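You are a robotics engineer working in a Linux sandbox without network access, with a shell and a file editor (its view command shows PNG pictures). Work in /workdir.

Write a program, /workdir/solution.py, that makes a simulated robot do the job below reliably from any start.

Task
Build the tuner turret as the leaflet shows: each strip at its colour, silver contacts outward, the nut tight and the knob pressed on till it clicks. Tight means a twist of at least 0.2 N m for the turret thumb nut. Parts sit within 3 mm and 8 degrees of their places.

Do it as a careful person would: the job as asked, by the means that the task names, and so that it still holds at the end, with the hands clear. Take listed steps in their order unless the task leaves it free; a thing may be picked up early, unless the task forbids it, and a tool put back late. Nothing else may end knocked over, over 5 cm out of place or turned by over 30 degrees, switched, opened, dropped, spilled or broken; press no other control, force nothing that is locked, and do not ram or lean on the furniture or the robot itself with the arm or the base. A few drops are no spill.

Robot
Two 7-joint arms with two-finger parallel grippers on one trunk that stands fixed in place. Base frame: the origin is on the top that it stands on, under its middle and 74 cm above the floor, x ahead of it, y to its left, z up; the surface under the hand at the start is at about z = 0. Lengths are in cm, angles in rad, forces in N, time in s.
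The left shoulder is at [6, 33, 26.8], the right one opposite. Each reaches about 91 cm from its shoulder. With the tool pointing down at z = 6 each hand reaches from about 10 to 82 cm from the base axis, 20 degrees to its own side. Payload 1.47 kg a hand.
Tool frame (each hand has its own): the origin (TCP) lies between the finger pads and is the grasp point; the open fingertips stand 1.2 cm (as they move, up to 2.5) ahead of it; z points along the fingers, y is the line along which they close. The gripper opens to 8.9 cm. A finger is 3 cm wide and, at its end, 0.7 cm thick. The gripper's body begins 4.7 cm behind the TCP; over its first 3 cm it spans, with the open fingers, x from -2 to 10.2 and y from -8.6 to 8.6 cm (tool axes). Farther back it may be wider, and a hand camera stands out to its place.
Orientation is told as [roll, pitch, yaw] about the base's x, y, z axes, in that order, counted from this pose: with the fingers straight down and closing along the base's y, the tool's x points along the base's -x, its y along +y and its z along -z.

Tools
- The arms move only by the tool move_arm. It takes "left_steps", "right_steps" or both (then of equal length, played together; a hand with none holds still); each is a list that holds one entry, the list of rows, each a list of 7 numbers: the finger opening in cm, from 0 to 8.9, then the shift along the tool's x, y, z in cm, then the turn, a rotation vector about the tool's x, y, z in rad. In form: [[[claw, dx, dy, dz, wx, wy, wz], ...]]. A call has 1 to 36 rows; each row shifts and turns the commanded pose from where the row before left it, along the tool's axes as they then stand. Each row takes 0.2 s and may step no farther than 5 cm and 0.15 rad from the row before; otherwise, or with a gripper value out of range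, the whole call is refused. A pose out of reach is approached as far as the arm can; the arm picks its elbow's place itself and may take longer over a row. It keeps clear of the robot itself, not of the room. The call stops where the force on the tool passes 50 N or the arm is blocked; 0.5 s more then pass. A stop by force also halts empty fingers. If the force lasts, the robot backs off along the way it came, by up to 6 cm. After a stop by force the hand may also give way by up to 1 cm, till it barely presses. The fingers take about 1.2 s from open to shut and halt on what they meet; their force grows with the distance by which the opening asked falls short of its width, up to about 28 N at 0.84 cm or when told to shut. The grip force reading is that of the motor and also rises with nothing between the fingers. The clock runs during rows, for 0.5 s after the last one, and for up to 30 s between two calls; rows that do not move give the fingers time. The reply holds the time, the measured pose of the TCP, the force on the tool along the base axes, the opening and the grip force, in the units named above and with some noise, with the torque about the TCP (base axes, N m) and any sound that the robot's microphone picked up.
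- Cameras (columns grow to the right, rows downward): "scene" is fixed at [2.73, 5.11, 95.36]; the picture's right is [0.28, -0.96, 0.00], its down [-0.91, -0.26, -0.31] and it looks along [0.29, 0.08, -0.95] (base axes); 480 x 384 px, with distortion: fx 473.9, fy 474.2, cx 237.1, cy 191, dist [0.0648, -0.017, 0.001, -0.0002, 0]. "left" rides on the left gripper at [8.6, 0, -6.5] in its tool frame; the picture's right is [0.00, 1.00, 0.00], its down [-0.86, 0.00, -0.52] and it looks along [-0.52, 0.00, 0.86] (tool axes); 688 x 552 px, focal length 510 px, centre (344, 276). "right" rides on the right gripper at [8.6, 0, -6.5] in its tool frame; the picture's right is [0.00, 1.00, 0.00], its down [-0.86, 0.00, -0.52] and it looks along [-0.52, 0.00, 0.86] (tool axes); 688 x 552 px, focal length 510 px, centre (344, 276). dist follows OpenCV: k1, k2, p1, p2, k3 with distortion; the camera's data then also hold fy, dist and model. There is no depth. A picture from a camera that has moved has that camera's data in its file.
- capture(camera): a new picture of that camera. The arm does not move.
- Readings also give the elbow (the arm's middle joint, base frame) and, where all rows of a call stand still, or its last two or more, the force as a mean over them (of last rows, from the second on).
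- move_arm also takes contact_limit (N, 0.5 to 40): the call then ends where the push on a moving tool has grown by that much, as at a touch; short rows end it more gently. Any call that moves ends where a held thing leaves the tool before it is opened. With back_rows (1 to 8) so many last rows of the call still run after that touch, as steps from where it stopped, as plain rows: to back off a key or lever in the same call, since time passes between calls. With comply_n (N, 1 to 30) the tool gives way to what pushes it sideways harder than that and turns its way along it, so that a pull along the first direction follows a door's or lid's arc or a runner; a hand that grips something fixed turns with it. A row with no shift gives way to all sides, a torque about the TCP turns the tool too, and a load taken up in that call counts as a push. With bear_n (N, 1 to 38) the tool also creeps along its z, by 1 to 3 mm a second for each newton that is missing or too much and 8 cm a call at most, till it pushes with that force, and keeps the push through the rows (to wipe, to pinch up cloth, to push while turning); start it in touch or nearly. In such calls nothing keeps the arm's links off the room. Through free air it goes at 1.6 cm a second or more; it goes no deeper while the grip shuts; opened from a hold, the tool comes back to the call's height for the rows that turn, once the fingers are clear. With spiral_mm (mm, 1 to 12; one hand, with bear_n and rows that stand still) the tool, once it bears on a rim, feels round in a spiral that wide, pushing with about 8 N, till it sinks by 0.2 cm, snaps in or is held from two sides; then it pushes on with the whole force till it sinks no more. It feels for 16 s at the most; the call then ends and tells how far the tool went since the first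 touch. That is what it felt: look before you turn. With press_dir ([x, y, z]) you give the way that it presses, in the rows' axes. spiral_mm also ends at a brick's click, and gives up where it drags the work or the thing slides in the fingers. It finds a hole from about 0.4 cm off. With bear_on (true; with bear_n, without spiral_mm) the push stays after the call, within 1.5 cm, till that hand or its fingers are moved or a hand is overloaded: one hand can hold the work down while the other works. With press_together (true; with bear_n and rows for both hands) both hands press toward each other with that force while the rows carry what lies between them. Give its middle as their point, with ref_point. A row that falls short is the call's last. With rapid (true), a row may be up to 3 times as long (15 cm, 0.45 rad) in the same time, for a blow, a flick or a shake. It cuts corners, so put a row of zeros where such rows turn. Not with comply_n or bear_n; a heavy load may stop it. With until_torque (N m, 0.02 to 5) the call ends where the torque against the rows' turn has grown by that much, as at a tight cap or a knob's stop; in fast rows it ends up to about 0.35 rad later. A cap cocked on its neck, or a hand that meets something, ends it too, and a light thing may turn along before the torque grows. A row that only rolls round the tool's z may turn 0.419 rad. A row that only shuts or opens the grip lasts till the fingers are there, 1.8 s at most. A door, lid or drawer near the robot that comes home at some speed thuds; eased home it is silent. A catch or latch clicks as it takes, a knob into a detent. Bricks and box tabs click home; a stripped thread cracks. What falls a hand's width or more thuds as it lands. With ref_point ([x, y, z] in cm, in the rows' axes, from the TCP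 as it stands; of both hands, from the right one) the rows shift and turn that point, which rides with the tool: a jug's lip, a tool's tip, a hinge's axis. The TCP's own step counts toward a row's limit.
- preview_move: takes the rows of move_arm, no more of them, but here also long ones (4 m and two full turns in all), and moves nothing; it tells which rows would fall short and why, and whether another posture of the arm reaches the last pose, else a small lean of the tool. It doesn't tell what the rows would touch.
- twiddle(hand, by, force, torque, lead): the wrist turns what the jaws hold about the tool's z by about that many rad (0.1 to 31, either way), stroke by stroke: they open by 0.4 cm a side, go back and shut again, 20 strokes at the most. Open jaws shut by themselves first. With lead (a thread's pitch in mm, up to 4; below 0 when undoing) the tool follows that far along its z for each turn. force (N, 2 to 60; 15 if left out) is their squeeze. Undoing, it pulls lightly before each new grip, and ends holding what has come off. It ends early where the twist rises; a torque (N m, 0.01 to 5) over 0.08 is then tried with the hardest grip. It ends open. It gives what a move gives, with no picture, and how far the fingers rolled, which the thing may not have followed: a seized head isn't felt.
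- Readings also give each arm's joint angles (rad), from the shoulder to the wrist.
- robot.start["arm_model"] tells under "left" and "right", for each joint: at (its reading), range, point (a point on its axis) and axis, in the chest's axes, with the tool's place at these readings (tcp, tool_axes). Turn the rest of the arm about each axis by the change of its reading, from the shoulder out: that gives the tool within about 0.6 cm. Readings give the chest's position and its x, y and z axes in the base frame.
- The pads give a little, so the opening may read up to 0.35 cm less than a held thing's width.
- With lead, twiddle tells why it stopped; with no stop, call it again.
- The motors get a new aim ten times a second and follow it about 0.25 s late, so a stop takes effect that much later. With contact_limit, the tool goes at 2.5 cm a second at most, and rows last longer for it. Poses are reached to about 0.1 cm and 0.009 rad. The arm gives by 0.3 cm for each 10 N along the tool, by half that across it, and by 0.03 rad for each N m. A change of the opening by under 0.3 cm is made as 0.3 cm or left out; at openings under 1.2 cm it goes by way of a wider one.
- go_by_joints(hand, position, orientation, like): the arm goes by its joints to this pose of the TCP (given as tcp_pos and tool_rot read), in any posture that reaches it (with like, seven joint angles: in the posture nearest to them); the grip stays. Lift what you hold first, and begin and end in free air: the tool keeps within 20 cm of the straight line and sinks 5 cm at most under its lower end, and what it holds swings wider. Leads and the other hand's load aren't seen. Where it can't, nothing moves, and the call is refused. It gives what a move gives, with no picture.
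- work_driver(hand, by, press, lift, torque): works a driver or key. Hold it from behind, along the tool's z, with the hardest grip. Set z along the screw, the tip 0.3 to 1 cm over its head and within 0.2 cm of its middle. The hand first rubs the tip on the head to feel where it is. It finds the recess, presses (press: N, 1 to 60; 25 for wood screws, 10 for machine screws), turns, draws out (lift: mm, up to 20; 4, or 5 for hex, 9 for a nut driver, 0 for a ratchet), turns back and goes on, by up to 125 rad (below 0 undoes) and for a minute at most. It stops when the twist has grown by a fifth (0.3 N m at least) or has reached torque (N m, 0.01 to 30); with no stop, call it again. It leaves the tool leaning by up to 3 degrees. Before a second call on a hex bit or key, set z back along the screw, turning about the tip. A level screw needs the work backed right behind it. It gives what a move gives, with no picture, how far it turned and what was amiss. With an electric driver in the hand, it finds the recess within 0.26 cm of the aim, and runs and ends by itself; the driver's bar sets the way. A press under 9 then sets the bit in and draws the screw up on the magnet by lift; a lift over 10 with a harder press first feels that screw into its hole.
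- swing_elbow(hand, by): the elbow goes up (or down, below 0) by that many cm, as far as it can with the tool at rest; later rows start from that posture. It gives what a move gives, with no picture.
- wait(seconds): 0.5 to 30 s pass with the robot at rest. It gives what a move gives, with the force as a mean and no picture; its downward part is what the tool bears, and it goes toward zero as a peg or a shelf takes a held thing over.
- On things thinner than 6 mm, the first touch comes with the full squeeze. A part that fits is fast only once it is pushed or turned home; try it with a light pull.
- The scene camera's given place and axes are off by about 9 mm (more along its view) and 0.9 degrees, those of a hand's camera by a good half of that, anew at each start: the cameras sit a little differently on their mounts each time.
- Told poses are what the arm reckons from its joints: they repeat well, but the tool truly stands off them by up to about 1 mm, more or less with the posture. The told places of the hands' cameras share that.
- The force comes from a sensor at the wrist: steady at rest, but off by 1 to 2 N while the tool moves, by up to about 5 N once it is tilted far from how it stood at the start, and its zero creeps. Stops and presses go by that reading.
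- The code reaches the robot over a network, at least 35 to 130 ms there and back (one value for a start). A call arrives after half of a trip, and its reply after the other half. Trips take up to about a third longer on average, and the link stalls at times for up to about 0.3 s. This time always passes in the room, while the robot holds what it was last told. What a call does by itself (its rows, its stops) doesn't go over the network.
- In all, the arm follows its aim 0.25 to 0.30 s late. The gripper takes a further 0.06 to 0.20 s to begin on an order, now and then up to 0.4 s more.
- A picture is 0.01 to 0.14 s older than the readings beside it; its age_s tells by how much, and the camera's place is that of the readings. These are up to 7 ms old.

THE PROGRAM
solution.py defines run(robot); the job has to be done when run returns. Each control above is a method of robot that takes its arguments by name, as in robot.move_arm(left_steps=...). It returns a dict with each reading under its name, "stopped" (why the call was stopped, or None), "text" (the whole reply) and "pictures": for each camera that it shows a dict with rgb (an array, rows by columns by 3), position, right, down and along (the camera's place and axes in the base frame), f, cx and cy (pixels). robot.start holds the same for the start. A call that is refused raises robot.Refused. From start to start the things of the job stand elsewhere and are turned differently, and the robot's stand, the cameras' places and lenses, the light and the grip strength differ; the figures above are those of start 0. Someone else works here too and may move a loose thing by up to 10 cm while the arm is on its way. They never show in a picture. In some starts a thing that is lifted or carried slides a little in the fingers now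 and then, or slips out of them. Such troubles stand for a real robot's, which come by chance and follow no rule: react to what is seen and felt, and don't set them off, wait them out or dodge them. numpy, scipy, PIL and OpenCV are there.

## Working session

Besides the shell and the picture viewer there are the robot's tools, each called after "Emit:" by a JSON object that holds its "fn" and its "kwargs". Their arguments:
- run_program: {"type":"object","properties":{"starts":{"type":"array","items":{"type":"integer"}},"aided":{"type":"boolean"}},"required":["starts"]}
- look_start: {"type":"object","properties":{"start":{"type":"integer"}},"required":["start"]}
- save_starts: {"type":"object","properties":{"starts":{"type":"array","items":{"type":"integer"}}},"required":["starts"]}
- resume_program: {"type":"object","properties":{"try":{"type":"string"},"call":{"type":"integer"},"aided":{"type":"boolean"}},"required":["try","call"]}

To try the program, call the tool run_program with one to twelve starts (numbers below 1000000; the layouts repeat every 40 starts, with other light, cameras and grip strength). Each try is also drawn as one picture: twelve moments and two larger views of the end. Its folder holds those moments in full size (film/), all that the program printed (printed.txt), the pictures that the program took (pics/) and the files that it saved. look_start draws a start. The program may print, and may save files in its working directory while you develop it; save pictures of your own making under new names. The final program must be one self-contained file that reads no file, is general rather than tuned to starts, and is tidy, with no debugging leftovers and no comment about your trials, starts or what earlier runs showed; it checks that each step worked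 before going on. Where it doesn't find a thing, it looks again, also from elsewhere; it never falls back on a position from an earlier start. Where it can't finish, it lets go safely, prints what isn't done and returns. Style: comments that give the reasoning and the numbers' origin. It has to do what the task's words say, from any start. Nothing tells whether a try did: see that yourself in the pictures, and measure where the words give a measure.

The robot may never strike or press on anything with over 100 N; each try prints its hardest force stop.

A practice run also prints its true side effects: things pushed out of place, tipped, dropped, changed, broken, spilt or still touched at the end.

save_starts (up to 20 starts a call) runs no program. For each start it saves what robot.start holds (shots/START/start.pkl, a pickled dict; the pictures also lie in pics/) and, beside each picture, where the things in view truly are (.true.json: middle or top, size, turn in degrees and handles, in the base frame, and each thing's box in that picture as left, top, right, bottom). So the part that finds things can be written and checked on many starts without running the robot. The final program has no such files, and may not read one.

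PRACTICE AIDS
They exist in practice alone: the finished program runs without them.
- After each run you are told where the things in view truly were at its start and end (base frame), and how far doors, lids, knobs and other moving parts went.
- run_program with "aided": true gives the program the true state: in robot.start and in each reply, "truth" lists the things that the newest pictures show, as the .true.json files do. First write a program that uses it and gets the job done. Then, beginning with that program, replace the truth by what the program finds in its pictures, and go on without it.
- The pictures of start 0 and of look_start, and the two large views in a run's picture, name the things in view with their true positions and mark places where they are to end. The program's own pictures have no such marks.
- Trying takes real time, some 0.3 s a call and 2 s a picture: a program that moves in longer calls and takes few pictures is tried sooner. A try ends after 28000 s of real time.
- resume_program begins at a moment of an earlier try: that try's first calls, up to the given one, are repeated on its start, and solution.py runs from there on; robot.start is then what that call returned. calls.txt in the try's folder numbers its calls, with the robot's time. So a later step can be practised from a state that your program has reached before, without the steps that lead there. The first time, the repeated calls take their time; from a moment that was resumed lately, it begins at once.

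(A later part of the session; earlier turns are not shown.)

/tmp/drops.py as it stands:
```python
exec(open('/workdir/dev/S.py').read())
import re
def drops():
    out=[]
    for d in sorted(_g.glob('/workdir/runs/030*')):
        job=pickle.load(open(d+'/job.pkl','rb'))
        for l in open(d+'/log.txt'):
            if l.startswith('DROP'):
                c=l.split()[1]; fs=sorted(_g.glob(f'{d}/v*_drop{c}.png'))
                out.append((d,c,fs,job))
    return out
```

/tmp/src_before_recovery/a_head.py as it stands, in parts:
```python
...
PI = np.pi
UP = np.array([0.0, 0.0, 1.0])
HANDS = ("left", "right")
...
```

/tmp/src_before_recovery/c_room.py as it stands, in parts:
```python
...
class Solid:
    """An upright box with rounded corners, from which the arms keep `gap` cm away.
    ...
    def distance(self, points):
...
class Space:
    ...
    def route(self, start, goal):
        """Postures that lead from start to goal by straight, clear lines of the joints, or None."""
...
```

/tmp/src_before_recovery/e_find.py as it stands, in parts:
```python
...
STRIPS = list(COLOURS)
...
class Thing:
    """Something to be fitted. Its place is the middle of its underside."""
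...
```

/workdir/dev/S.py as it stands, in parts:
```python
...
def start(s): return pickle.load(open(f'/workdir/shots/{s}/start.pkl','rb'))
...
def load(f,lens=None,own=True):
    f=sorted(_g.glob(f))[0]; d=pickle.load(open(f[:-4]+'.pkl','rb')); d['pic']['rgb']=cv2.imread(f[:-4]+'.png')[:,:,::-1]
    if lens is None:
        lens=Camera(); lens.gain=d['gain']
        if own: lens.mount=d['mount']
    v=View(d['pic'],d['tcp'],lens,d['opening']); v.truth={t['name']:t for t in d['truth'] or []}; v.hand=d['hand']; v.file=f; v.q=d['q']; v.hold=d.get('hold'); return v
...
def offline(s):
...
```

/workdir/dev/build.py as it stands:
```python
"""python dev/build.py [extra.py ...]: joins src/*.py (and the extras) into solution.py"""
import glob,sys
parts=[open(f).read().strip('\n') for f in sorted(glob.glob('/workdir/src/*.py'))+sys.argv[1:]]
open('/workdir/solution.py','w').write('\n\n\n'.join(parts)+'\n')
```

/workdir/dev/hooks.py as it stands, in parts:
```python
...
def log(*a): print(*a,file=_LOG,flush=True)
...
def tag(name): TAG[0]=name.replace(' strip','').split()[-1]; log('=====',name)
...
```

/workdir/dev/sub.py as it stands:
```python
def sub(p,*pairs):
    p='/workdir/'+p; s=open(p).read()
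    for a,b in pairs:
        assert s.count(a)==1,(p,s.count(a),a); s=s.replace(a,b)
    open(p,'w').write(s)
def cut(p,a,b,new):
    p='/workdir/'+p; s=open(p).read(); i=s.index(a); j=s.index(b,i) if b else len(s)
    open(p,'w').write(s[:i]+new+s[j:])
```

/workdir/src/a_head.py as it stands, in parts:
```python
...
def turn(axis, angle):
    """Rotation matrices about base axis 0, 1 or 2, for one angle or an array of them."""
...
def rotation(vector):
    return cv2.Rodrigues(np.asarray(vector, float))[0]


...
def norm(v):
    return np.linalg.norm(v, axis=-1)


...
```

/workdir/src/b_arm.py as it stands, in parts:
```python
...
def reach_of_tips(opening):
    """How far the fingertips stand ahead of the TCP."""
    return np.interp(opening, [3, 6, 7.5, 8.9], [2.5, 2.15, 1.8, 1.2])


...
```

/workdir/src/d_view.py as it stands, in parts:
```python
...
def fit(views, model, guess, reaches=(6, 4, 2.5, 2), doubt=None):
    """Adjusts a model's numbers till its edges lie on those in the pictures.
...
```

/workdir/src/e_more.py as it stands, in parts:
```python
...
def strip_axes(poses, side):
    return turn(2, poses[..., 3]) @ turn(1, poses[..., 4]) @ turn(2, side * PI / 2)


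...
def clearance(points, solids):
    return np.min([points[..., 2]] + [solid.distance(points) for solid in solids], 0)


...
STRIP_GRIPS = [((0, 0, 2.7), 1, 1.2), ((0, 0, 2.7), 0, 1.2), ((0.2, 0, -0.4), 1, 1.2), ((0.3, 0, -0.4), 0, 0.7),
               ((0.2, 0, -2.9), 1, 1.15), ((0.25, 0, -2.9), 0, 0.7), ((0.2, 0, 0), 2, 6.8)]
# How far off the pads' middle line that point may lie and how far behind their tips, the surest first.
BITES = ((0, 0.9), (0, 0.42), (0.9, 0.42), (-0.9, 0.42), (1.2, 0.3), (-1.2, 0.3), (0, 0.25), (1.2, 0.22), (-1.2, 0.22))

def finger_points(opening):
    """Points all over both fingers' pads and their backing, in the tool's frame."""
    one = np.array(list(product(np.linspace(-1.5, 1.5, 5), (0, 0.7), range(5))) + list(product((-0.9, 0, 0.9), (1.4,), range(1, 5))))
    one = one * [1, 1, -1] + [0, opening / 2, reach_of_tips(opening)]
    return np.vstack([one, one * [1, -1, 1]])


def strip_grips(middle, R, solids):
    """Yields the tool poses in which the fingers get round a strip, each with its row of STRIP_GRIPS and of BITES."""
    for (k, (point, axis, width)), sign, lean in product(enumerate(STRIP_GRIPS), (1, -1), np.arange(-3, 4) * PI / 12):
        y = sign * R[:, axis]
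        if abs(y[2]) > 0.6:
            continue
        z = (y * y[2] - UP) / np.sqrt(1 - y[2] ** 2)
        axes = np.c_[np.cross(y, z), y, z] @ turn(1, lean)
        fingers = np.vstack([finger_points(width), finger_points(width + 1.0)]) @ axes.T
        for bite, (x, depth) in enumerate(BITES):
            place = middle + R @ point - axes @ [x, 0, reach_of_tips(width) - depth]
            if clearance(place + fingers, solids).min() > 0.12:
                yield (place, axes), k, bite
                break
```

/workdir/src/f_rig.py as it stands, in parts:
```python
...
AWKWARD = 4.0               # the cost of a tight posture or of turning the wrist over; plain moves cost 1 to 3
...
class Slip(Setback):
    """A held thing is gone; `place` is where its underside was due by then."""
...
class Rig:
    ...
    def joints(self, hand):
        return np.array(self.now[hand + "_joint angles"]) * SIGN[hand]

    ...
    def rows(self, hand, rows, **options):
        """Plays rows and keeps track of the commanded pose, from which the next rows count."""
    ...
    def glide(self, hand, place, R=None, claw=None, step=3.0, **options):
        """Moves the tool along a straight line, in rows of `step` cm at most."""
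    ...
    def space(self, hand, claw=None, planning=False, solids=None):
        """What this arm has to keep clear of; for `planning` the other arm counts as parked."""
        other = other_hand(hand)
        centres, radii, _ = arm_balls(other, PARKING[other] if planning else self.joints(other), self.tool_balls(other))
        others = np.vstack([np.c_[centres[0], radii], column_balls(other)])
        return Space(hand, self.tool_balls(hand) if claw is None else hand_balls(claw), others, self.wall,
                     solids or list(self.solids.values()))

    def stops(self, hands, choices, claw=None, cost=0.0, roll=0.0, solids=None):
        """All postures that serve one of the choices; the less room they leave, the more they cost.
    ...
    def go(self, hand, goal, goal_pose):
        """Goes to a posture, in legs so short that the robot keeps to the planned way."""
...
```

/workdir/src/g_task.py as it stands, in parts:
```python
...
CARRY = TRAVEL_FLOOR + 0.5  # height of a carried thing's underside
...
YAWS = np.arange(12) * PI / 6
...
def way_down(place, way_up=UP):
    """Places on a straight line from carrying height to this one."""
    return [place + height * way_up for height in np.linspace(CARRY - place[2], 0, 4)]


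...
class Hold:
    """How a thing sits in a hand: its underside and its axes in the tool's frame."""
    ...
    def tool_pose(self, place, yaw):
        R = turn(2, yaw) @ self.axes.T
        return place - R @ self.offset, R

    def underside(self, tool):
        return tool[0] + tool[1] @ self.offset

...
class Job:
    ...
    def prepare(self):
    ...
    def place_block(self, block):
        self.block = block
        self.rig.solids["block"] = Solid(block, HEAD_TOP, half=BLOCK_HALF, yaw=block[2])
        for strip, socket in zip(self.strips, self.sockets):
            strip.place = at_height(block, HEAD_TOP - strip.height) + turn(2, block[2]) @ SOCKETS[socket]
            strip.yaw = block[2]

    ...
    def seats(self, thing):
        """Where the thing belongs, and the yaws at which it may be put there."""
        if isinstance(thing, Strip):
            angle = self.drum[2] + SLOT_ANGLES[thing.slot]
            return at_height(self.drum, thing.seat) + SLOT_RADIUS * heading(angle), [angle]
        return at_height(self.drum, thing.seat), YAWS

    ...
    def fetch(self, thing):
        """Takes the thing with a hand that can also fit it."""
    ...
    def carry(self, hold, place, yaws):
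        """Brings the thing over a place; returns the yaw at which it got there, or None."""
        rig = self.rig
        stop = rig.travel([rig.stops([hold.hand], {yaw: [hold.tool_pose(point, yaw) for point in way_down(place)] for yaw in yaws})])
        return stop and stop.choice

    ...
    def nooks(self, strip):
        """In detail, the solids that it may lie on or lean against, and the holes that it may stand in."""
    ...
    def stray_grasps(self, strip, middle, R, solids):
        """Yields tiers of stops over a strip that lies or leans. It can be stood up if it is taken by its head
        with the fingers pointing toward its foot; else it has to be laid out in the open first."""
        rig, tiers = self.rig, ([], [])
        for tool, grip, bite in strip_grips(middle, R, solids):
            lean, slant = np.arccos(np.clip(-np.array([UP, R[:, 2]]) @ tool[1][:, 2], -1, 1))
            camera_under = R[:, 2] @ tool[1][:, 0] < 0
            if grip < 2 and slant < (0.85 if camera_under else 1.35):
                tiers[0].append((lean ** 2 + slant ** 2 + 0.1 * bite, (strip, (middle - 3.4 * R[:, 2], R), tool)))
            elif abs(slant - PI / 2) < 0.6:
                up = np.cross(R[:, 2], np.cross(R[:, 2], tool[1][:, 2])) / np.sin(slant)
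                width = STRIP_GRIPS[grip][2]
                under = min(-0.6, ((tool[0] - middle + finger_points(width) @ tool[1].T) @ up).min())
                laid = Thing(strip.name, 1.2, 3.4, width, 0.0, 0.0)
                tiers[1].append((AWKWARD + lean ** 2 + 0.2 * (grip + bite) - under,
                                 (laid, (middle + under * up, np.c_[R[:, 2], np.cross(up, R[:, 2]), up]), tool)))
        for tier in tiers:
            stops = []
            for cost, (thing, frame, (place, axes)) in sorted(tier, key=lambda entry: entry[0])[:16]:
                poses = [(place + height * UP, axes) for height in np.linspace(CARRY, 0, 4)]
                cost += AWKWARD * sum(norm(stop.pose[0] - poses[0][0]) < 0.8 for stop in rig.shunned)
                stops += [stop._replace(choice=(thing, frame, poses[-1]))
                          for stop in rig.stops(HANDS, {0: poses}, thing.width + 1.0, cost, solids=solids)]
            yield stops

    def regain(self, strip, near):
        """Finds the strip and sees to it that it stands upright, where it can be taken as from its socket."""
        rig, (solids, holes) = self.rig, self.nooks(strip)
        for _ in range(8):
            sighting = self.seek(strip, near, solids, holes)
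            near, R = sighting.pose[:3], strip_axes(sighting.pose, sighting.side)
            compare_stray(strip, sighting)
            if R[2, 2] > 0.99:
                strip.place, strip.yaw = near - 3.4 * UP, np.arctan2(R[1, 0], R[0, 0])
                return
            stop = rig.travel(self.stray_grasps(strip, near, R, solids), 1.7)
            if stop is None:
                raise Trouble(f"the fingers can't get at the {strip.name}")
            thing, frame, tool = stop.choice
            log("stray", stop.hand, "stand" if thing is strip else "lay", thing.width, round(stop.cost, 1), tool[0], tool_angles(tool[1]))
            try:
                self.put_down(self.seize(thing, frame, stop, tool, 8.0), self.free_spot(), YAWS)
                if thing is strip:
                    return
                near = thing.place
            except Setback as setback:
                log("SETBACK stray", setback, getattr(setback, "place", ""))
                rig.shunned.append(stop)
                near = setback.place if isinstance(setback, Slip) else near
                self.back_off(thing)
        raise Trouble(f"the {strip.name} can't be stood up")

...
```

View /workdir/viz/t.png

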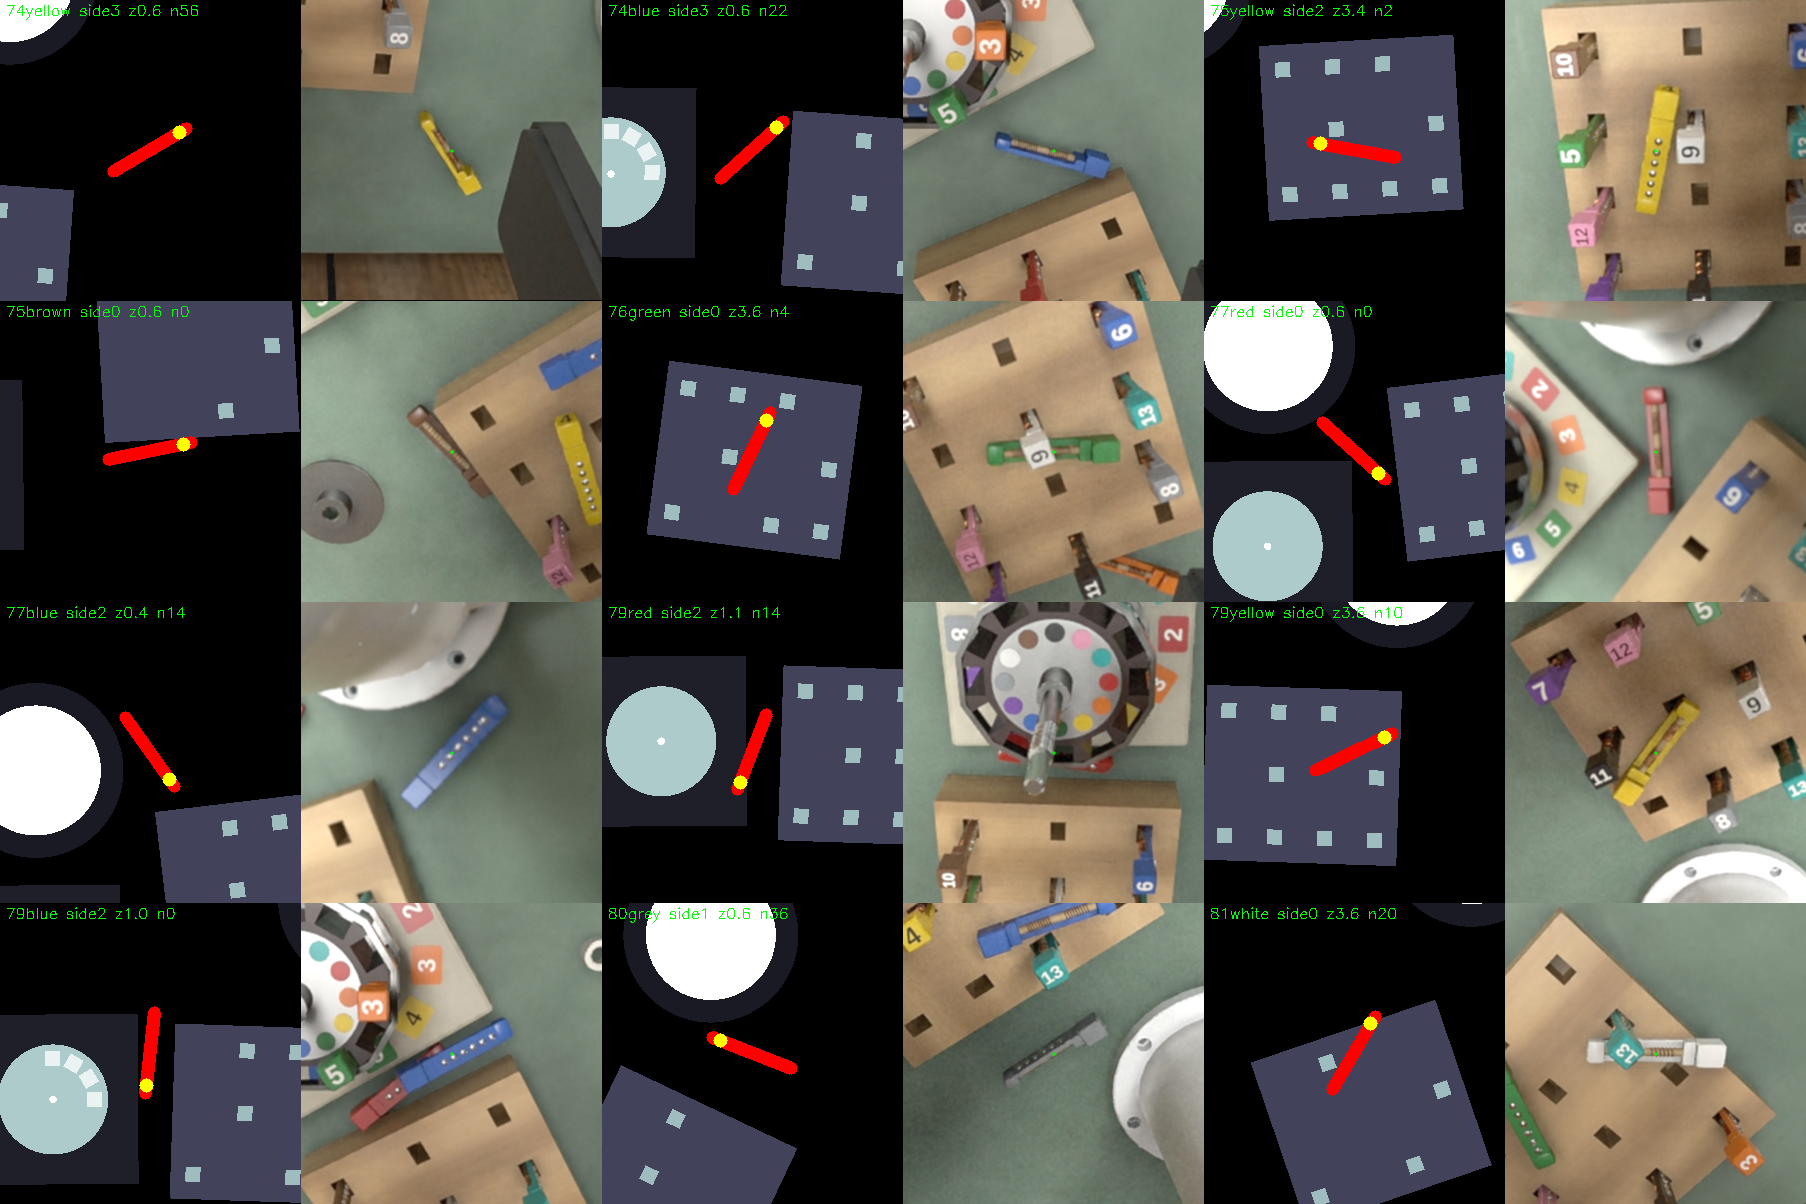

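```bash
cd /workdir && cat > /tmp/edit2.py <<'EOF'
exec(open('/workdir/dev/sub.py').read())
cut('src/e_more.py','# How far off the pads','def finger_points','''# How far that point may lie off the pads' middle line and behind their tips, and what such a bite lacks of a full one.
BITES = np.array([(x, 0, depth) for depth in (0.9, 0.42, 0.3, 0.22) for x in (0, 0.9, -0.9, 1.2, -1.2, 1.5, -1.5)])
BITE_LACKS = (BITES[:, 0] / 1.5) ** 2 / 2 + 0.15 / BITES[:, 2]


''')
cut('src/e_more.py','def strip_grips',None,'''def strip_grips(middle, R, solids):
    """Yields the tool poses in which the fingers get round a strip, each with its row of STRIP_GRIPS, what
    its bite lacks, and by how much the pads are out of true with the strip."""
    solids = [solid for solid in solids if solid.distance(middle) < 12]
    for grip, sign, lean, skew in product(range(len(STRIP_GRIPS)), (1, -1), np.arange(-3, 4) * PI / 12, (0, 0.35, -0.35)):
        point, axis, width = STRIP_GRIPS[grip]
        y = sign * R[:, axis]
        if abs(y[2]) > 0.6 or (skew and axis == 2):
            continue
        z = (y * y[2] - UP) / np.sqrt(1 - y[2] ** 2)
        axes = rotation(skew * R[:, 2]) @ np.c_[np.cross(y, z), y, z] @ turn(1, lean)
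        fingers = np.vstack([finger_points(width), finger_points(width + 1.0)]) @ axes.T
        places = middle + R @ point + (BITES - [0, 0, reach_of_tips(width)]) @ axes.T
        lacks = np.where(clearance(places[:, None] + fingers, solids).min(1) > 0.12, BITE_LACKS, np.inf)
        if np.isfinite(lacks.min()):
            yield (places[lacks.argmin()], axes), grip, lacks.min(), abs(skew)
''')
cut('src/g_task.py','        rig, tiers = self.rig, ([], [])','    def regain','''        rig, standing, laying = self.rig, [], []
        for tool, grip, lack, skew in strip_grips(middle, R, solids):
            along, width = tool[1][:, 2], STRIP_GRIPS[grip][2]
            lean, slant = np.arccos(np.clip([-along[2], -along @ R[:, 2]], -1, 1))
            camera_under = R[:, 2] @ tool[1][:, 0] < 0
            if grip < 2 and not skew and slant < (0.85 if camera_under else 1.35):
                standing.append((lean ** 2 + slant ** 2 + lack, strip, (middle - 3.4 * R[:, 2], R), tool))
            elif abs(slant - PI / 2) < 0.9:
                up = np.cross(R[:, 2], np.cross(R[:, 2], along)) / np.sin(slant)
                under = min(-0.6, ((tool[0] - middle + finger_points(width) @ tool[1].T) @ up).min())
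                frame = middle + under * up, np.c_[R[:, 2], np.cross(up, R[:, 2]), up]
                laying.append((lean ** 2 + lack + 2 * skew + 0.1 * grip - under / 2, Thing(strip.name, 1.2, 3.4, width, 0, 0), frame, tool))
        laying.sort(key=lambda way: way[0])
        for ways in [standing] + [laying[k:k + 10] for k in range(0, len(laying), 10)]:
            tier = []
            for cost, thing, frame, (place, axes) in ways:
                poses = [(place + height * UP, axes) for height in np.linspace(CARRY, 0, 4)]
                cost += AWKWARD * sum(norm(stop.pose[0] - poses[0][0]) < 0.8 for stop in rig.shunned)
                tier += [stop._replace(choice=(thing, frame, poses[-1]))
                         for stop in rig.stops(HANDS, {0: poses}, thing.width + 1.0, cost, solids=solids)]
            yield tier

''')
EOF
python /tmp/edit2.py; cat > /tmp/b.py <<'EOF'
exec(open('/tmp/drops.py').read())
import time,os
cache=pickle.load(open('/tmp/sight.pkl','rb'))
for d,c,fs,J in drops():
    if sys.argv[1:] and d[-2:]+c not in sys.argv[1:]: continue
    score,pose,side,hole=cache[d,c]; R=strip_axes(pose,side)
    if R[2,2]>0.99: continue
    s=int(d[-2:]); job=offline(s); rig=job.rig
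    job.drum=J['drum']; job.sockets=J['sockets']; job.place_block(J['block'])
    rig.solids['base']=Solid(job.drum,1.4,half=(6.8,6.8),yaw=job.drum[2])
    strip=job.strips[STRIPS.index(c)]; solids,holes=job.nooks(strip)
    t0=time.time(); out=[]; stops=[]
    for n,tier in enumerate(job.stray_grasps(strip,pose[:3],R,solids)):
        stops+=tier
        if stops and min(s.cost for s in stops)<AWKWARD: break
    if stops:
        b=min(stops,key=lambda s:s.cost); thing,frame,tool=b.choice
        hold=Hold(thing,b.hand,tool,frame); rig.holds[b.hand]=hold
        spot=np.array([36,-5,0.])
        ends=rig.stops([b.hand],{yaw:[hold.tool_pose(p,yaw) for p in way_down(spot)] for yaw in YAWS},1.2); rig.holds.clear()
        out.append(f"{'STAND' if thing is strip else 'lay'} {b.hand} cost {b.cost:.1f} w {thing.width} lean {np.degrees(np.arccos(-tool[1][2,2])):.0f} slant {np.degrees(np.arccos(-R[:,2]@tool[1][:,2])):.0f} roll {np.degrees(np.arcsin(tool[1][2,1])):.0f} ends {len({e.choice for e in ends})} {min([e.cost for e in ends],default=-1):.1f}")
    print(s,c,side,pose,'tier',n,' | '.join(out),f'{time.time()-t0:.1f}s',flush=True)
EOF
timeout 570 python /tmp/b.py
```

```text
74 yellow 3 [19.87 44.25  0.6   2.11  1.57] tier 1 lay left cost 1.8 w 1.2 lean 15 slant 105 roll -0 ends 12 0.0 1.3s
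74 blue 3 [25.12 19.32  0.6   2.31  1.57] tier 1 lay left cost 1.0 w 0.7 lean 0 slant 90 roll 0 ends 12 0.0 2.8s
74 brown 0 [33.64 19.63  0.6   3.04  1.57] tier 1 lay left cost 1.6 w 1.15 lean 0 slant 90 roll 0 ends 10 0.0 2.6s
75 yellow 2 [19.54 48.24  3.41 -1.76  1.5 ] tier 1 lay left cost 1.7 w 1.2 lean 0 slant 86 roll 0 ends 12 0.0 1.9s
75 blue 2 [15.56 42.53  3.41 -0.02  1.5 ] tier 0 STAND left cost 2.2 w 1.2 lean 30 slant 56 roll 0 ends 7 0.0 1.5s
75 brown 0 [25.85 45.04  0.6   1.78  1.57] tier 1 lay left cost 2.9 w 6.8 lean 0 slant 90 roll -0 ends 12 0.6 1.1s
75 pink 2 [33.28 36.34  0.41 -0.76  1.5 ] tier 1 lay left cost 1.4 w 1.15 lean 0 slant 86 roll 0 ends 12 0.0 2.7s
76 orange 0 [24.86 39.82  0.6   2.27  1.57] tier 1 lay left cost 1.3 w 1.2 lean 15 slant 105 roll 0 ends 12 0.0 1.9s
76 green 0 [25.48 28.68  3.6   2.68  1.57] tier 1 lay left cost 1.6 w 1.2 lean 0 slant 90 roll 0 ends 12 0.0 1.8s
76 purple 0 [22.7  17.79  0.6  -2.32  1.57] tier 1 lay left cost 1.2 w 1.2 lean 0 slant 90 roll 0 ends 12 0.0 2.6s
76 white 3 [35.62  7.35  0.6   1.37  1.57] tier 0 STAND left cost 2.4 w 1.2 lean 45 slant 45 roll -0 ends 8 0.0 1.5s
76 black 3 [24.46 34.    3.6  -1.18  1.57] tier 0 STAND left cost 2.5 w 1.2 lean 15 slant 75 roll 0 ends 2 0.0 1.1s
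77 red 0 [14.41 39.94  0.6   0.83  1.57] tier 0  0.8s
77 blue 2 [ 4.56 42.17  0.41  0.6   1.5 ] tier 2  1.0s
77 grey 1 [ 5.62 55.35  0.6  -1.21  1.57] tier 1 lay left cost 1.2 w 0.7 lean 0 slant 90 roll -0 ends 9 0.0 1.6s
77 brown 1 [15.87 47.88  3.6   2.89  1.57] tier 0 STAND left cost 2.5 w 1.2 lean 15 slant 75 roll 0 ends 3 0.0 0.9s
77 pink 0 [33.41 44.37  0.6  -2.86  1.57] tier 0 STAND left cost 2.5 w 1.2 lean 15 slant 75 roll 0 ends 3 0.0 0.8s
79 red 2 [22.9  15.31  1.13 -0.37  1.27] tier 2  2.7s
79 yellow 0 [21.36 29.58  3.6   2.03  1.57] tier 1 lay left cost 1.2 w 1.2 lean 0 slant 90 roll 0 ends 12 0.0 2.3s
79 blue 2 [18.33 15.79  1.   -0.1   1.3 ] tier 0  0.9s
79 grey 3 [28.03 25.82  3.6   0.06  1.57] tier 0 STAND left cost 1.6 w 1.2 lean 45 slant 45 roll 0 ends 11 0.0 1.3s
79 brown 1 [30.76 16.69  0.6   0.38  1.57] tier 0 STAND left cost 2.2 w 1.2 lean 30 slant 60 roll 0 ends 5 0.0 1.5s
79 pink 1 [24.41 39.06  0.6  -0.38  1.57] tier 0 STAND left cost 2.2 w 1.2 lean 30 slant 60 roll 0 ends 5 0.0 0.8s
80 blue 0 [21.15 29.09  3.6   0.89  1.57] tier 1 lay left cost 1.8 w 1.15 lean 0 slant 90 roll 0 ends 11 0.0 2.1s
80 grey 1 [15.48 36.33  0.6  -1.95  1.57] tier 4  1.5s
80 brown 2 [29.47 21.61  5.13 -0.43  0.6 ] tier 0 STAND left cost 0.3 w 1.2 lean 15 slant 19 roll 0 ends 12 0.0 4.2s
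81 green 2 [30.75 23.2   3.41 -1.65  1.5 ] tier 1 lay left cost 1.4 w 1.15 lean 0 slant 86 roll 0 ends 12 0.0 2.0s
81 white 0 [23.14 23.64  3.6   2.61  1.57] tier 1 lay left cost 1.0 w 1.2 lean 0 slant 90 roll 0 ends 12 0.0 2.0s
81 teal 1 [26.16 12.94  1.93  2.3   1.11] tier 0 STAND left cost 1.6 w 1.2 lean 15 slant 48 roll -0 ends 8 0.0 1.7s
82 orange 2 [25.33 47.71  5.77 -0.08  0.54] tier 0 STAND left cost 0.5 w 1.2 lean 15 slant 16 roll 0 ends 12 0.0 4.1s
82 white 2 [22.48 40.61  3.41 -2.07  1.5 ] tier 1 lay left cost 0.7 w 1.2 lean 0 slant 86 roll -0 ends 12 0.0 2.5s
82 black 0 [32.36 34.2   2.   -2.04  1.57] tier 1 lay left cost 1.2 w 1.2 lean 0 slant 90 roll 0 ends 12 0.0 2.8s
```

```bash
cd /workdir && cat > dev/x_drop.py <<'EOF'
def run(robot):
    job=Job(robot); rig=job.rig; job.prepare()
    rng=np.random.default_rng(int(abs(sum(robot.start['right_tcp_pos']))*100+job.block[0]*1000)); odd=rng.integers(3)
    rise=rig.rise; fetch=job.fetch
    def dropping(strip):
        job.fetch=fetch
        h=rng.choice([rng.uniform(5,17),17.6],p=[0.6,0.4])
        def part_rise(hand):
            rig.glide(hand,rig.aim[hand][0]+2*UP,step=1.0); rig.glide(hand,rig.aim[hand][0]+(h-2)*UP)
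        rig.rise=part_rise
        try: hold=fetch(strip)
        finally: rig.rise=rise
        hand=hold.hand; share=0
        if h>17.5:
            share=rng.uniform(0.1,1.0); go=rig.go
            def part_go(hand,goal,pose):
                way=rig.space(hand).route(rig.joints(hand),goal)
                if way is None: return False
                q=way[0]+(way[1]-way[0])*share
                return go(hand,q,tool_pose(hand,q))
            rig.go=part_go
            try: job.carry(hold,*job.seats(strip))
            finally: rig.go=go
        spot=hold.underside(rig.pose(hand)); del rig.holds[hand]
        rig.rows(hand,[[2.2,*(rng.normal(size=2)*0.15),0,*(rng.normal(size=3)*0.02)]])
        tag('drop'+STRIPS[strip.slot]); log('DROP',strip.name,'h',round(h,1),round(share,2),spot)
        raise Slip(strip,spot)
    pickle.dump(dict(block=job.block,sockets=job.sockets,drum=job.drum,wall=rig.wall),open('job.pkl','wb'))
    for strip in job.strips:
        tag(strip.name)
        if strip.slot%3==odd: job.fetch=dropping
        try: job.fit(strip); log('FITTED',strip.name,rig.now['time_s'])
        except Trouble as e:
            log('TROUBLE',e); print(strip.name,e)
            for hold in list(rig.holds.values()): del rig.holds[hold.hand]
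            rig.grip(rig.busy,3.0); rig.rise(rig.busy)
EOF
python dev/build.py dev/hooks.py dev/x_drop.py && python -c "import solution"
```

```text
(no output)
```

Emit:
{"fn": "run_program", "kwargs": {"starts": [41,42,43,44,45,46,47,49], "aided": true}}

```text
start 41: the program ran to its end; ended at 1827 s after 1138 calls; force stops 0; side effects: none; picture: runs/032_start41/film.png
truly, at the start (base frame, cm): red channel strip middle [30.0, 19.4, 3.9], turned -71.0 degrees; orange channel strip middle [21.4, 29.2, 3.9], turned -71.0 degrees; yellow channel strip middle [27.4, 27.0, 3.9], turned -71.0 degrees; green channel strip middle [33.5, 24.8, 3.9], turned -71.0 degrees; blue channel strip middle [25.2, 17.8, 3.9], turned -71.0 degrees; purple channel strip middle [30.9, 32.3, 3.9], turned -71.0 degrees; grey channel strip middle [22.7, 25.4, 3.9], turned -71.0 degrees; white channel strip middle [28.7, 23.2, 3.9], turned -71.0 degrees; brown channel strip middle [34.7, 21.0, 3.9], turned -71.0 degrees; black channel strip middle [26.2, 30.7, 3.9], turned -71.0 degrees; pink channel strip middle [32.2, 28.5, 3.9], turned -71.0 degrees; teal channel strip middle [24.0, 21.6, 3.9], turned -71.0 degrees; retaining plate middle [2.8, -10.3, 0.7], turned -117.0 degrees; detent star middle [28.1, -10.8, 0.6], turned -29.0 degrees; nylon collar middle [4.2, 9.3, 0.5], turned -25.0 degrees; turret thumb nut middle [21.1, -13.1, 0.7], turned -112.0 degrees
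truly, at the end (base frame, cm): red channel strip middle [18.7, 3.0, 6.2], turned -90.0 degrees; orange channel strip middle [19.2, 4.6, 6.2], turned -120.0 degrees; yellow channel strip middle [20.3, 5.9, 6.2], turned -152.0 degrees; blue channel strip middle [23.6, 5.8, 6.2], turned 150.0 degrees; purple channel strip middle [24.9, 4.6, 6.2], turned 122.0 degrees; grey channel strip middle [16.6, 41.5, 0.4], turned 163.0 degrees; white channel strip middle [24.9, 1.3, 6.2], turned 60.0 degrees; brown channel strip middle [23.6, 0.1, 6.2], turned 32.0 degrees; black channel strip middle [32.8, 26.5, 3.2], turned -65.0 degrees; pink channel strip middle [20.4, 0.1, 6.2], turned -30.0 degrees; teal channel strip middle [19.2, 1.4, 6.2], turned -58.0 degrees; retaining plate middle [2.8, -10.3, 0.7], turned -117.0 degrees; detent star middle [28.1, -10.8, 0.6], turned -29.0 degrees; nylon collar middle [4.2, 9.3, 0.5], turned -25.0 degrees; turret thumb nut middle [21.1, -13.1, 0.7], turned -112.0 degrees; channel knob middle [11.6, -11.4, 1.0], turned -118.0 degrees
green strip the green strip can't be stood up
grey strip the fingers can't get at the grey strip
black strip the black strip can't be put down

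start 42: the program ran to its end; ended at 1652 s after 1066 calls; force stops 0; side effects: none; picture: runs/032_start42/film.png
truly, at the start (base frame, cm): red channel strip middle [26.1, 39.4, 3.9], turned -94.0 degrees; orange channel strip middle [22.1, 51.7, 3.9], turned -94.0 degrees; yellow channel strip middle [26.8, 47.3, 3.9], turned -94.0 degrees; green channel strip middle [31.4, 43.0, 3.9], turned -94.0 degrees; blue channel strip middle [21.1, 39.8, 3.9], turned -94.0 degrees; purple channel strip middle [32.1, 50.9, 3.9], turned -94.0 degrees; grey channel strip middle [21.8, 47.7, 3.9], turned -94.0 degrees; white channel strip middle [26.4, 43.4, 3.9], turned -94.0 degrees; brown channel strip middle [31.1, 39.0, 3.9], turned -94.0 degrees; black channel strip middle [27.1, 51.3, 3.9], turned -94.0 degrees; pink channel strip middle [31.7, 46.9, 3.9], turned -94.0 degrees; teal channel strip middle [21.5, 43.7, 3.9], turned -94.0 degrees; retaining plate middle [34.9, 13.1, 0.7], turned -121.0 degrees; detent star middle [44.0, 38.7, 0.6], turned 170.0 degrees; nylon collar middle [38.4, 29.7, 0.5], turned 78.0 degrees; channel knob middle [24.8, 7.8, 1.0], turned -124.0 degrees
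truly, at the end (base frame, cm): red channel strip middle [23.7, 28.0, 6.2], turned -91.0 degrees; orange channel strip middle [24.1, 29.6, 6.2], turned -120.0 degrees; yellow channel strip middle [25.4, 30.9, 6.2], turned -150.0 degrees; green channel strip middle [27.0, 31.3, 6.2], turned -180.0 degrees; blue channel strip middle [28.7, 30.8, 6.2], turned 149.0 degrees; purple channel strip middle [29.9, 29.6, 6.2], turned 121.0 degrees; grey channel strip middle [30.3, 27.9, 6.2], turned 93.0 degrees; white channel strip middle [29.9, 26.4, 6.2], turned 60.0 degrees; brown channel strip middle [28.6, 25.1, 6.2], turned 30.0 degrees; black channel strip middle [27.0, 24.7, 6.2], turned 1.0 degrees; pink channel strip middle [25.4, 25.1, 6.2], turned -28.0 degrees; teal channel strip middle [24.1, 26.3, 6.2], turned -61.0 degrees; retaining plate middle [34.9, 13.1, 0.7], turned -121.0 degrees; detent star middle [44.0, 38.7, 0.6], turned 170.0 degrees; nylon collar middle [38.4, 29.7, 0.5], turned 78.0 degrees; turret thumb nut middle [5.3, 21.5, 0.7], turned -128.0 degrees

start 43: the program ran to its end; ended at 1286 s after 881 calls; force stops 0; side effects: none; picture: runs/032_start43/film.png
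truly, at the start (base frame, cm): red channel strip middle [31.1, 17.9, 3.9], turned -89.0 degrees; orange channel strip middle [25.9, 29.8, 3.9], turned -89.0 degrees; yellow channel strip middle [31.0, 25.9, 3.9], turned -89.0 degrees; green channel strip middle [36.0, 22.0, 3.9], turned -89.0 degrees; blue channel strip middle [26.1, 17.8, 3.9], turned -89.0 degrees; purple channel strip middle [35.9, 30.0, 3.9], turned -89.0 degrees; grey channel strip middle [26.0, 25.8, 3.9], turned -89.0 degrees; white channel strip middle [31.0, 21.9, 3.9], turned -89.0 degrees; brown channel strip middle [36.1, 18.0, 3.9], turned -89.0 degrees; black channel strip middle [30.9, 29.9, 3.9], turned -89.0 degrees; pink channel strip middle [36.0, 26.0, 3.9], turned -89.0 degrees; teal channel strip middle [26.0, 21.8, 3.9], turned -89.0 degrees; retaining plate middle [34.0, -16.8, 0.7], turned 45.0 degrees; detent star middle [36.6, -5.6, 0.6], turned -156.0 degrees; nylon collar middle [12.4, -23.5, 0.5], turned -132.0 degrees; turret thumb nut middle [22.4, -14.1, 0.7], turned -145.0 degrees
truly, at the end (base frame, cm): red channel strip middle [18.7, 3.0, 6.2], turned -90.0 degrees; orange channel strip middle [19.2, 4.6, 6.2], turned -120.0 degrees; yellow channel strip middle [20.3, 5.9, 6.2], turned -148.0 degrees; green channel strip middle [22.0, 6.3, 6.2], turned -178.0 degrees; blue channel strip middle [23.7, 5.8, 6.2], turned 152.0 degrees; purple channel strip middle [24.9, 4.7, 6.2], turned 120.0 degrees; grey channel strip middle [25.3, 3.0, 6.2], turned 90.0 degrees; white channel strip middle [24.8, 1.3, 6.2], turned 60.0 degrees; brown channel strip middle [23.6, 0.2, 6.2], turned 30.0 degrees; black channel strip middle [22.0, -0.3, 6.2], turned 0.0 degrees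; pink channel strip middle [20.3, 0.2, 6.2], turned -30.0 degrees; teal channel strip middle [19.1, 1.4, 6.2], turned -60.0 degrees; retaining plate middle [34.0, -16.8, 0.7], turned 45.0 degrees; detent star middle [36.6, -5.6, 0.6], turned -156.0 degrees; nylon collar middle [12.4, -23.5, 0.5], turned -132.0 degrees; turret thumb nut middle [22.4, -14.1, 0.7], turned -145.0 degrees

start 44: the program ran to its end; ended at 1926 s after 1182 calls; force stops 0; side effects: none; picture: runs/032_start44/film.png
truly, at the start (base frame, cm): red channel strip middle [29.5, 43.6, 3.9], turned -109.0 degrees; orange channel strip middle [28.6, 56.6, 3.9], turned -109.0 degrees; yellow channel strip middle [32.0, 51.2, 3.9], turned -109.0 degrees; green channel strip middle [35.5, 45.8, 3.9], turned -109.0 degrees; blue channel strip middle [24.7, 45.2, 3.9], turned -109.0 degrees; purple channel strip middle [38.0, 53.4, 3.9], turned -109.0 degrees; grey channel strip middle [27.3, 52.8, 3.9], turned -109.0 degrees; white channel strip middle [30.7, 47.4, 3.9], turned -109.0 degrees; brown channel strip middle [34.2, 42.0, 3.9], turned -109.0 degrees; black channel strip middle [33.3, 55.0, 3.9], turned -109.0 degrees; pink channel strip middle [36.7, 49.6, 3.9], turned -109.0 degrees; teal channel strip middle [26.0, 49.0, 3.9], turned -109.0 degrees; retaining plate middle [38.3, 5.0, 0.7], turned -66.0 degrees; detent star middle [20.1, 6.2, 0.6], turned -161.0 degrees; nylon collar middle [35.2, 18.0, 0.5], turned -26.0 degrees; channel knob middle [32.1, 12.9, 1.0], turned 172.0 degrees
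truly, at the end (base frame, cm): red channel strip middle [23.7, 28.0, 6.2], turned -88.0 degrees; orange channel strip middle [24.2, 29.6, 6.2], turned -119.0 degrees; yellow channel strip middle [25.3, 30.9, 6.2], turned -149.0 degrees; green channel strip middle [27.0, 31.3, 6.2], turned 180.0 degrees; blue channel strip middle [28.7, 30.9, 6.2], turned 151.0 degrees; purple channel strip middle [29.9, 29.7, 6.2], turned 120.0 degrees; grey channel strip middle [30.3, 28.0, 6.2], turned 93.0 degrees; white channel strip middle [29.9, 26.4, 6.2], turned 60.0 degrees; brown channel strip middle [28.7, 25.1, 6.2], turned 31.0 degrees; black channel strip middle [27.0, 24.7, 6.2], turned -2.0 degrees; pink channel strip middle [25.3, 25.1, 6.2], turned -30.0 degrees; teal channel strip middle [24.2, 26.3, 6.2], turned -63.0 degrees; detent star middle [20.1, 6.2, 0.6], turned -161.0 degrees; nylon collar middle [35.2, 18.0, 0.5], turned -26.0 degrees; turret thumb nut middle [13.8, 21.5, 0.7], turned 119.0 degrees; channel knob middle [32.1, 12.9, 1.0], turned 172.0 degrees

start 45: the program ran to its end; ended at 2285 s after 1421 calls; force stops 0; side effects: none; picture: runs/032_start45/film.png
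truly, at the start (base frame, cm): red channel strip middle [24.6, 24.2, 3.9], turned -93.0 degrees; orange channel strip middle [20.1, 36.4, 3.9], turned -93.0 degrees; yellow channel strip middle [24.9, 32.2, 3.9], turned -93.0 degrees; green channel strip middle [29.7, 28.0, 3.9], turned -93.0 degrees; blue channel strip middle [19.6, 24.4, 3.9], turned -93.0 degrees; purple channel strip middle [30.1, 35.9, 3.9], turned -93.0 degrees; grey channel strip middle [19.9, 32.4, 3.9], turned -93.0 degrees; white channel strip middle [24.7, 28.2, 3.9], turned -93.0 degrees; brown channel strip middle [29.6, 24.0, 3.9], turned -93.0 degrees; black channel strip middle [25.1, 36.2, 3.9], turned -93.0 degrees; pink channel strip middle [29.9, 32.0, 3.9], turned -93.0 degrees; teal channel strip middle [19.7, 28.4, 3.9], turned -93.0 degrees; retaining plate middle [23.1, -10.0, 0.7], turned -175.0 degrees; detent star middle [30.7, -14.4, 0.6], turned -175.0 degrees; nylon collar middle [36.5, 16.5, 0.5], turned -134.0 degrees; turret thumb nut middle [15.0, -1.8, 0.7], turned 125.0 degrees
truly, at the end (base frame, cm): red channel strip middle [23.5, 21.2, 0.6], turned 56.0 degrees; orange channel strip middle [24.1, 9.6, 6.2], turned -122.0 degrees; yellow channel strip middle [25.4, 10.8, 6.2], turned -148.0 degrees; green channel strip middle [27.0, 11.3, 6.2], turned -180.0 degrees; blue channel strip middle [28.7, 10.8, 6.2], turned 152.0 degrees; purple channel strip middle [29.8, 9.7, 6.2], turned 119.0 degrees; grey channel strip middle [30.3, 8.0, 6.2], turned 89.0 degrees; white channel strip middle [29.9, 6.3, 6.2], turned 64.0 degrees; brown channel strip middle [28.6, 5.1, 6.2], turned 29.0 degrees; black channel strip middle [24.3, 39.7, 0.6], turned -161.0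 degrees; pink channel strip middle [25.4, 5.1, 6.2], turned -30.0 degrees; teal channel strip middle [24.1, 6.3, 6.2], turned -61.0 degrees; retaining plate middle [23.1, -10.0, 0.7], turned -175.0 degrees; detent star middle [30.7, -14.4, 0.6], turned -175.0 degrees; turret thumb nut middle [15.0, -1.8, 0.7], turned 125.0 degrees; channel knob middle [20.5, -17.1, 1.0], turned -93.0 degrees
red strip the fingers can't get at the red strip
black strip the black strip can't be put down

start 46: the program ran to its end; ended at 1302 s after 875 calls; force stops 0; side effects: none; picture: runs/032_start46/film.png
truly, at the start (base frame, cm): red channel strip middle [18.3, 43.1, 3.9], turned -123.0 degrees; orange channel strip middle [20.7, 55.9, 3.9], turned -123.0 degrees; yellow channel strip middle [22.7, 49.8, 3.9], turned -123.0 degrees; green channel strip middle [24.6, 43.7, 3.9], turned -123.0 degrees; blue channel strip middle [14.1, 45.8, 3.9], turned -123.0 degrees; purple channel strip middle [29.0, 50.3, 3.9], turned -123.0 degrees; grey channel strip middle [18.5, 52.5, 3.9], turned -123.0 degrees; white channel strip middle [20.5, 46.4, 3.9], turned -123.0 degrees; brown channel strip middle [22.4, 40.3, 3.9], turned -123.0 degrees; black channel strip middle [24.9, 53.1, 3.9], turned -123.0 degrees; pink channel strip middle [26.8, 47.0, 3.9], turned -123.0 degrees; teal channel strip middle [16.3, 49.2, 3.9], turned -123.0 degrees; retaining plate middle [38.0, 2.3, 0.7], turned 75.0 degrees; detent star middle [41.3, 29.2, 0.6], turned 63.0 degrees; nylon collar middle [29.8, 14.1, 0.5], turned -54.0 degrees; turret thumb nut middle [23.3, 9.1, 0.7], turned 52.0 degrees
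truly, at the end (base frame, cm): red channel strip middle [23.7, 28.0, 6.2], turned -92.0 degrees; orange channel strip middle [24.2, 29.6, 6.2], turned -122.0 degrees; yellow channel strip middle [25.4, 30.9, 6.2], turned -150.0 degrees; green channel strip middle [27.0, 31.3, 6.2], turned -180.0 degrees; blue channel strip middle [28.6, 30.9, 6.2], turned 148.0 degrees; purple channel strip middle [29.8, 29.6, 6.2], turned 120.0 degrees; grey channel strip middle [30.3, 28.0, 6.2], turned 88.0 degrees; white channel strip middle [29.8, 26.3, 6.2], turned 59.0 degrees; brown channel strip middle [28.6, 25.1, 6.2], turned 32.0 degrees; black channel strip middle [27.0, 24.7, 6.2], turned 0.0 degrees; pink channel strip middle [26.8, 26.7, 11.4], turned -36.0 degrees; teal channel strip middle [24.2, 26.3, 6.2], turned -61.0 degrees; retaining plate middle [38.0, 2.3, 0.7], turned 75.0 degrees; detent star middle [41.3, 29.2, 0.6], turned 63.0 degrees; nylon collar middle [29.8, 14.1, 0.5], turned -54.0 degrees; turret thumb nut middle [23.3, 9.1, 0.7], turned 52.0 degrees
pink strip the fingers can't get at the pink strip

start 47: the program ran to its end; ended at 1669 s after 1007 calls; force stops 0; side effects: none; picture: runs/032_start47/film.png
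truly, at the start (base frame, cm): red channel strip middle [23.1, 22.1, 3.9], turned -87.0 degrees; yellow channel strip middle [22.7, 30.0, 3.9], turned -87.0 degrees; green channel strip middle [27.9, 26.3, 3.9], turned -87.0 degrees; blue channel strip middle [18.1, 21.8, 3.9], turned -87.0 degrees; purple channel strip middle [27.5, 34.3, 3.9], turned -87.0 degrees; grey channel strip middle [17.7, 29.8, 3.9], turned -87.0 degrees; white channel strip middle [22.9, 26.1, 3.9], turned -87.0 degrees; brown channel strip middle [28.1, 22.3, 3.9], turned -87.0 degrees; black channel strip middle [22.5, 34.0, 3.9], turned -87.0 degrees; pink channel strip middle [27.7, 30.3, 3.9], turned -87.0 degrees; teal channel strip middle [17.9, 25.8, 3.9], turned -87.0 degrees; retaining plate middle [27.7, -17.3, 0.7], turned 111.0 degrees; detent star middle [35.5, -7.8, 0.6], turned -4.0 degrees; nylon collar middle [25.3, -8.3, 0.5], turned 102.0 degrees; turret thumb nut middle [9.9, 6.3, 0.7], turned -166.0 degrees; channel knob middle [12.4, -7.6, 1.0], turned 127.0 degrees
truly, at the end (base frame, cm): red channel strip middle [23.7, 8.0, 6.2], turned -90.0 degrees; orange channel strip middle [24.1, 9.6, 6.2], turned -120.0 degrees; yellow channel strip middle [25.4, 10.8, 6.2], turned -152.0 degrees; purple channel strip middle [29.9, 9.6, 6.2], turned 121.0 degrees; grey channel strip middle [30.3, 8.0, 6.2], turned 90.0 degrees; white channel strip middle [29.9, 6.4, 6.2], turned 61.0 degrees; brown channel strip middle [28.6, 5.2, 6.2], turned 30.0 degrees; black channel strip middle [27.0, 4.7, 6.2], turned 0.0 degrees; pink channel strip middle [25.3, 5.1, 6.2], turned -29.0 degrees; teal channel strip middle [28.3, -2.2, 0.6], turned -144.0 degrees; retaining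 plate middle [27.7, -17.3, 0.7], turned 111.0 degrees; detent star middle [35.5, -7.8, 0.6], turned -4.0 degrees; nylon collar middle [25.3, -8.3, 0.5], turned 102.0 degrees; turret thumb nut middle [9.9, 6.3, 0.7], turned -166.0 degrees; channel knob middle [12.4, -7.6, 1.0], turned 127.0 degrees; turret drum middle [27.0, 8.0, 8.1], turned -90.0 degrees
teal strip the teal strip can't be stood up

start 49: the program ran to its end; ended at 961 s after 665 calls; force stops 0; side effects: none; picture: runs/032_start49/film.png
truly, at the start (base frame, cm): red channel strip middle [30.6, 32.3, 3.9], turned -115.0 degrees; orange channel strip middle [31.2, 45.3, 3.9], turned -115.0 degrees; yellow channel strip middle [34.0, 39.5, 3.9], turned -115.0 degrees; green channel strip middle [36.8, 33.7, 3.9], turned -115.0 degrees; blue channel strip middle [26.1, 34.4, 3.9], turned -115.0 degrees; purple channel strip middle [40.3, 41.0, 3.9], turned -115.0 degrees; grey channel strip middle [29.5, 41.6, 3.9], turned -115.0 degrees; white channel strip middle [32.3, 35.9, 3.9], turned -115.0 degrees; brown channel strip middle [35.1, 30.1, 3.9], turned -115.0 degrees; black channel strip middle [35.7, 43.1, 3.9], turned -115.0 degrees; pink channel strip middle [38.5, 37.4, 3.9], turned -115.0 degrees; teal channel strip middle [27.8, 38.0, 3.9], turned -115.0 degrees; retaining plate middle [25.0, 0.2, 0.7], turned -79.0 degrees; detent star middle [40.5, -9.0, 0.6], turned 177.0 degrees; nylon collar middle [34.8, -5.2, 0.5], turned 102.0 degrees; turret thumb nut middle [16.0, 18.7, 0.7], turned 127.0 degrees
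truly, at the end (base frame, cm): red channel strip middle [23.7, 18.0, 6.2], turned -90.0 degrees; orange channel strip middle [24.2, 19.7, 6.2], turned -119.0 degrees; yellow channel strip middle [25.4, 20.8, 6.2], turned -150.0 degrees; green channel strip middle [27.0, 21.3, 6.2], turned 180.0 degrees; blue channel strip middle [28.6, 20.8, 6.2], turned 150.0 degrees; purple channel strip middle [29.8, 19.6, 6.2], turned 120.0 degrees; grey channel strip middle [30.3, 18.0, 6.2], turned 90.0 degrees; white channel strip middle [29.9, 16.3, 6.2], turned 62.0 degrees; brown channel strip middle [28.7, 15.1, 6.2], turned 29.0 degrees; black channel strip middle [27.0, 14.7, 6.2], turned 0.0 degrees; pink channel strip middle [25.3, 15.1, 6.2], turned -30.0 degrees; teal channel strip middle [24.1, 16.4, 6.2], turned -60.0 degrees; retaining plate middle [25.0, 0.2, 0.7], turned -79.0 degrees; detent star middle [40.5, -9.0, 0.6], turned 177.0 degrees; turret thumb nut middle [16.0, 18.7, 0.7], turned 127.0 degrees; channel knob middle [4.9, 9.4, 1.0], turned 47.0 degrees
```

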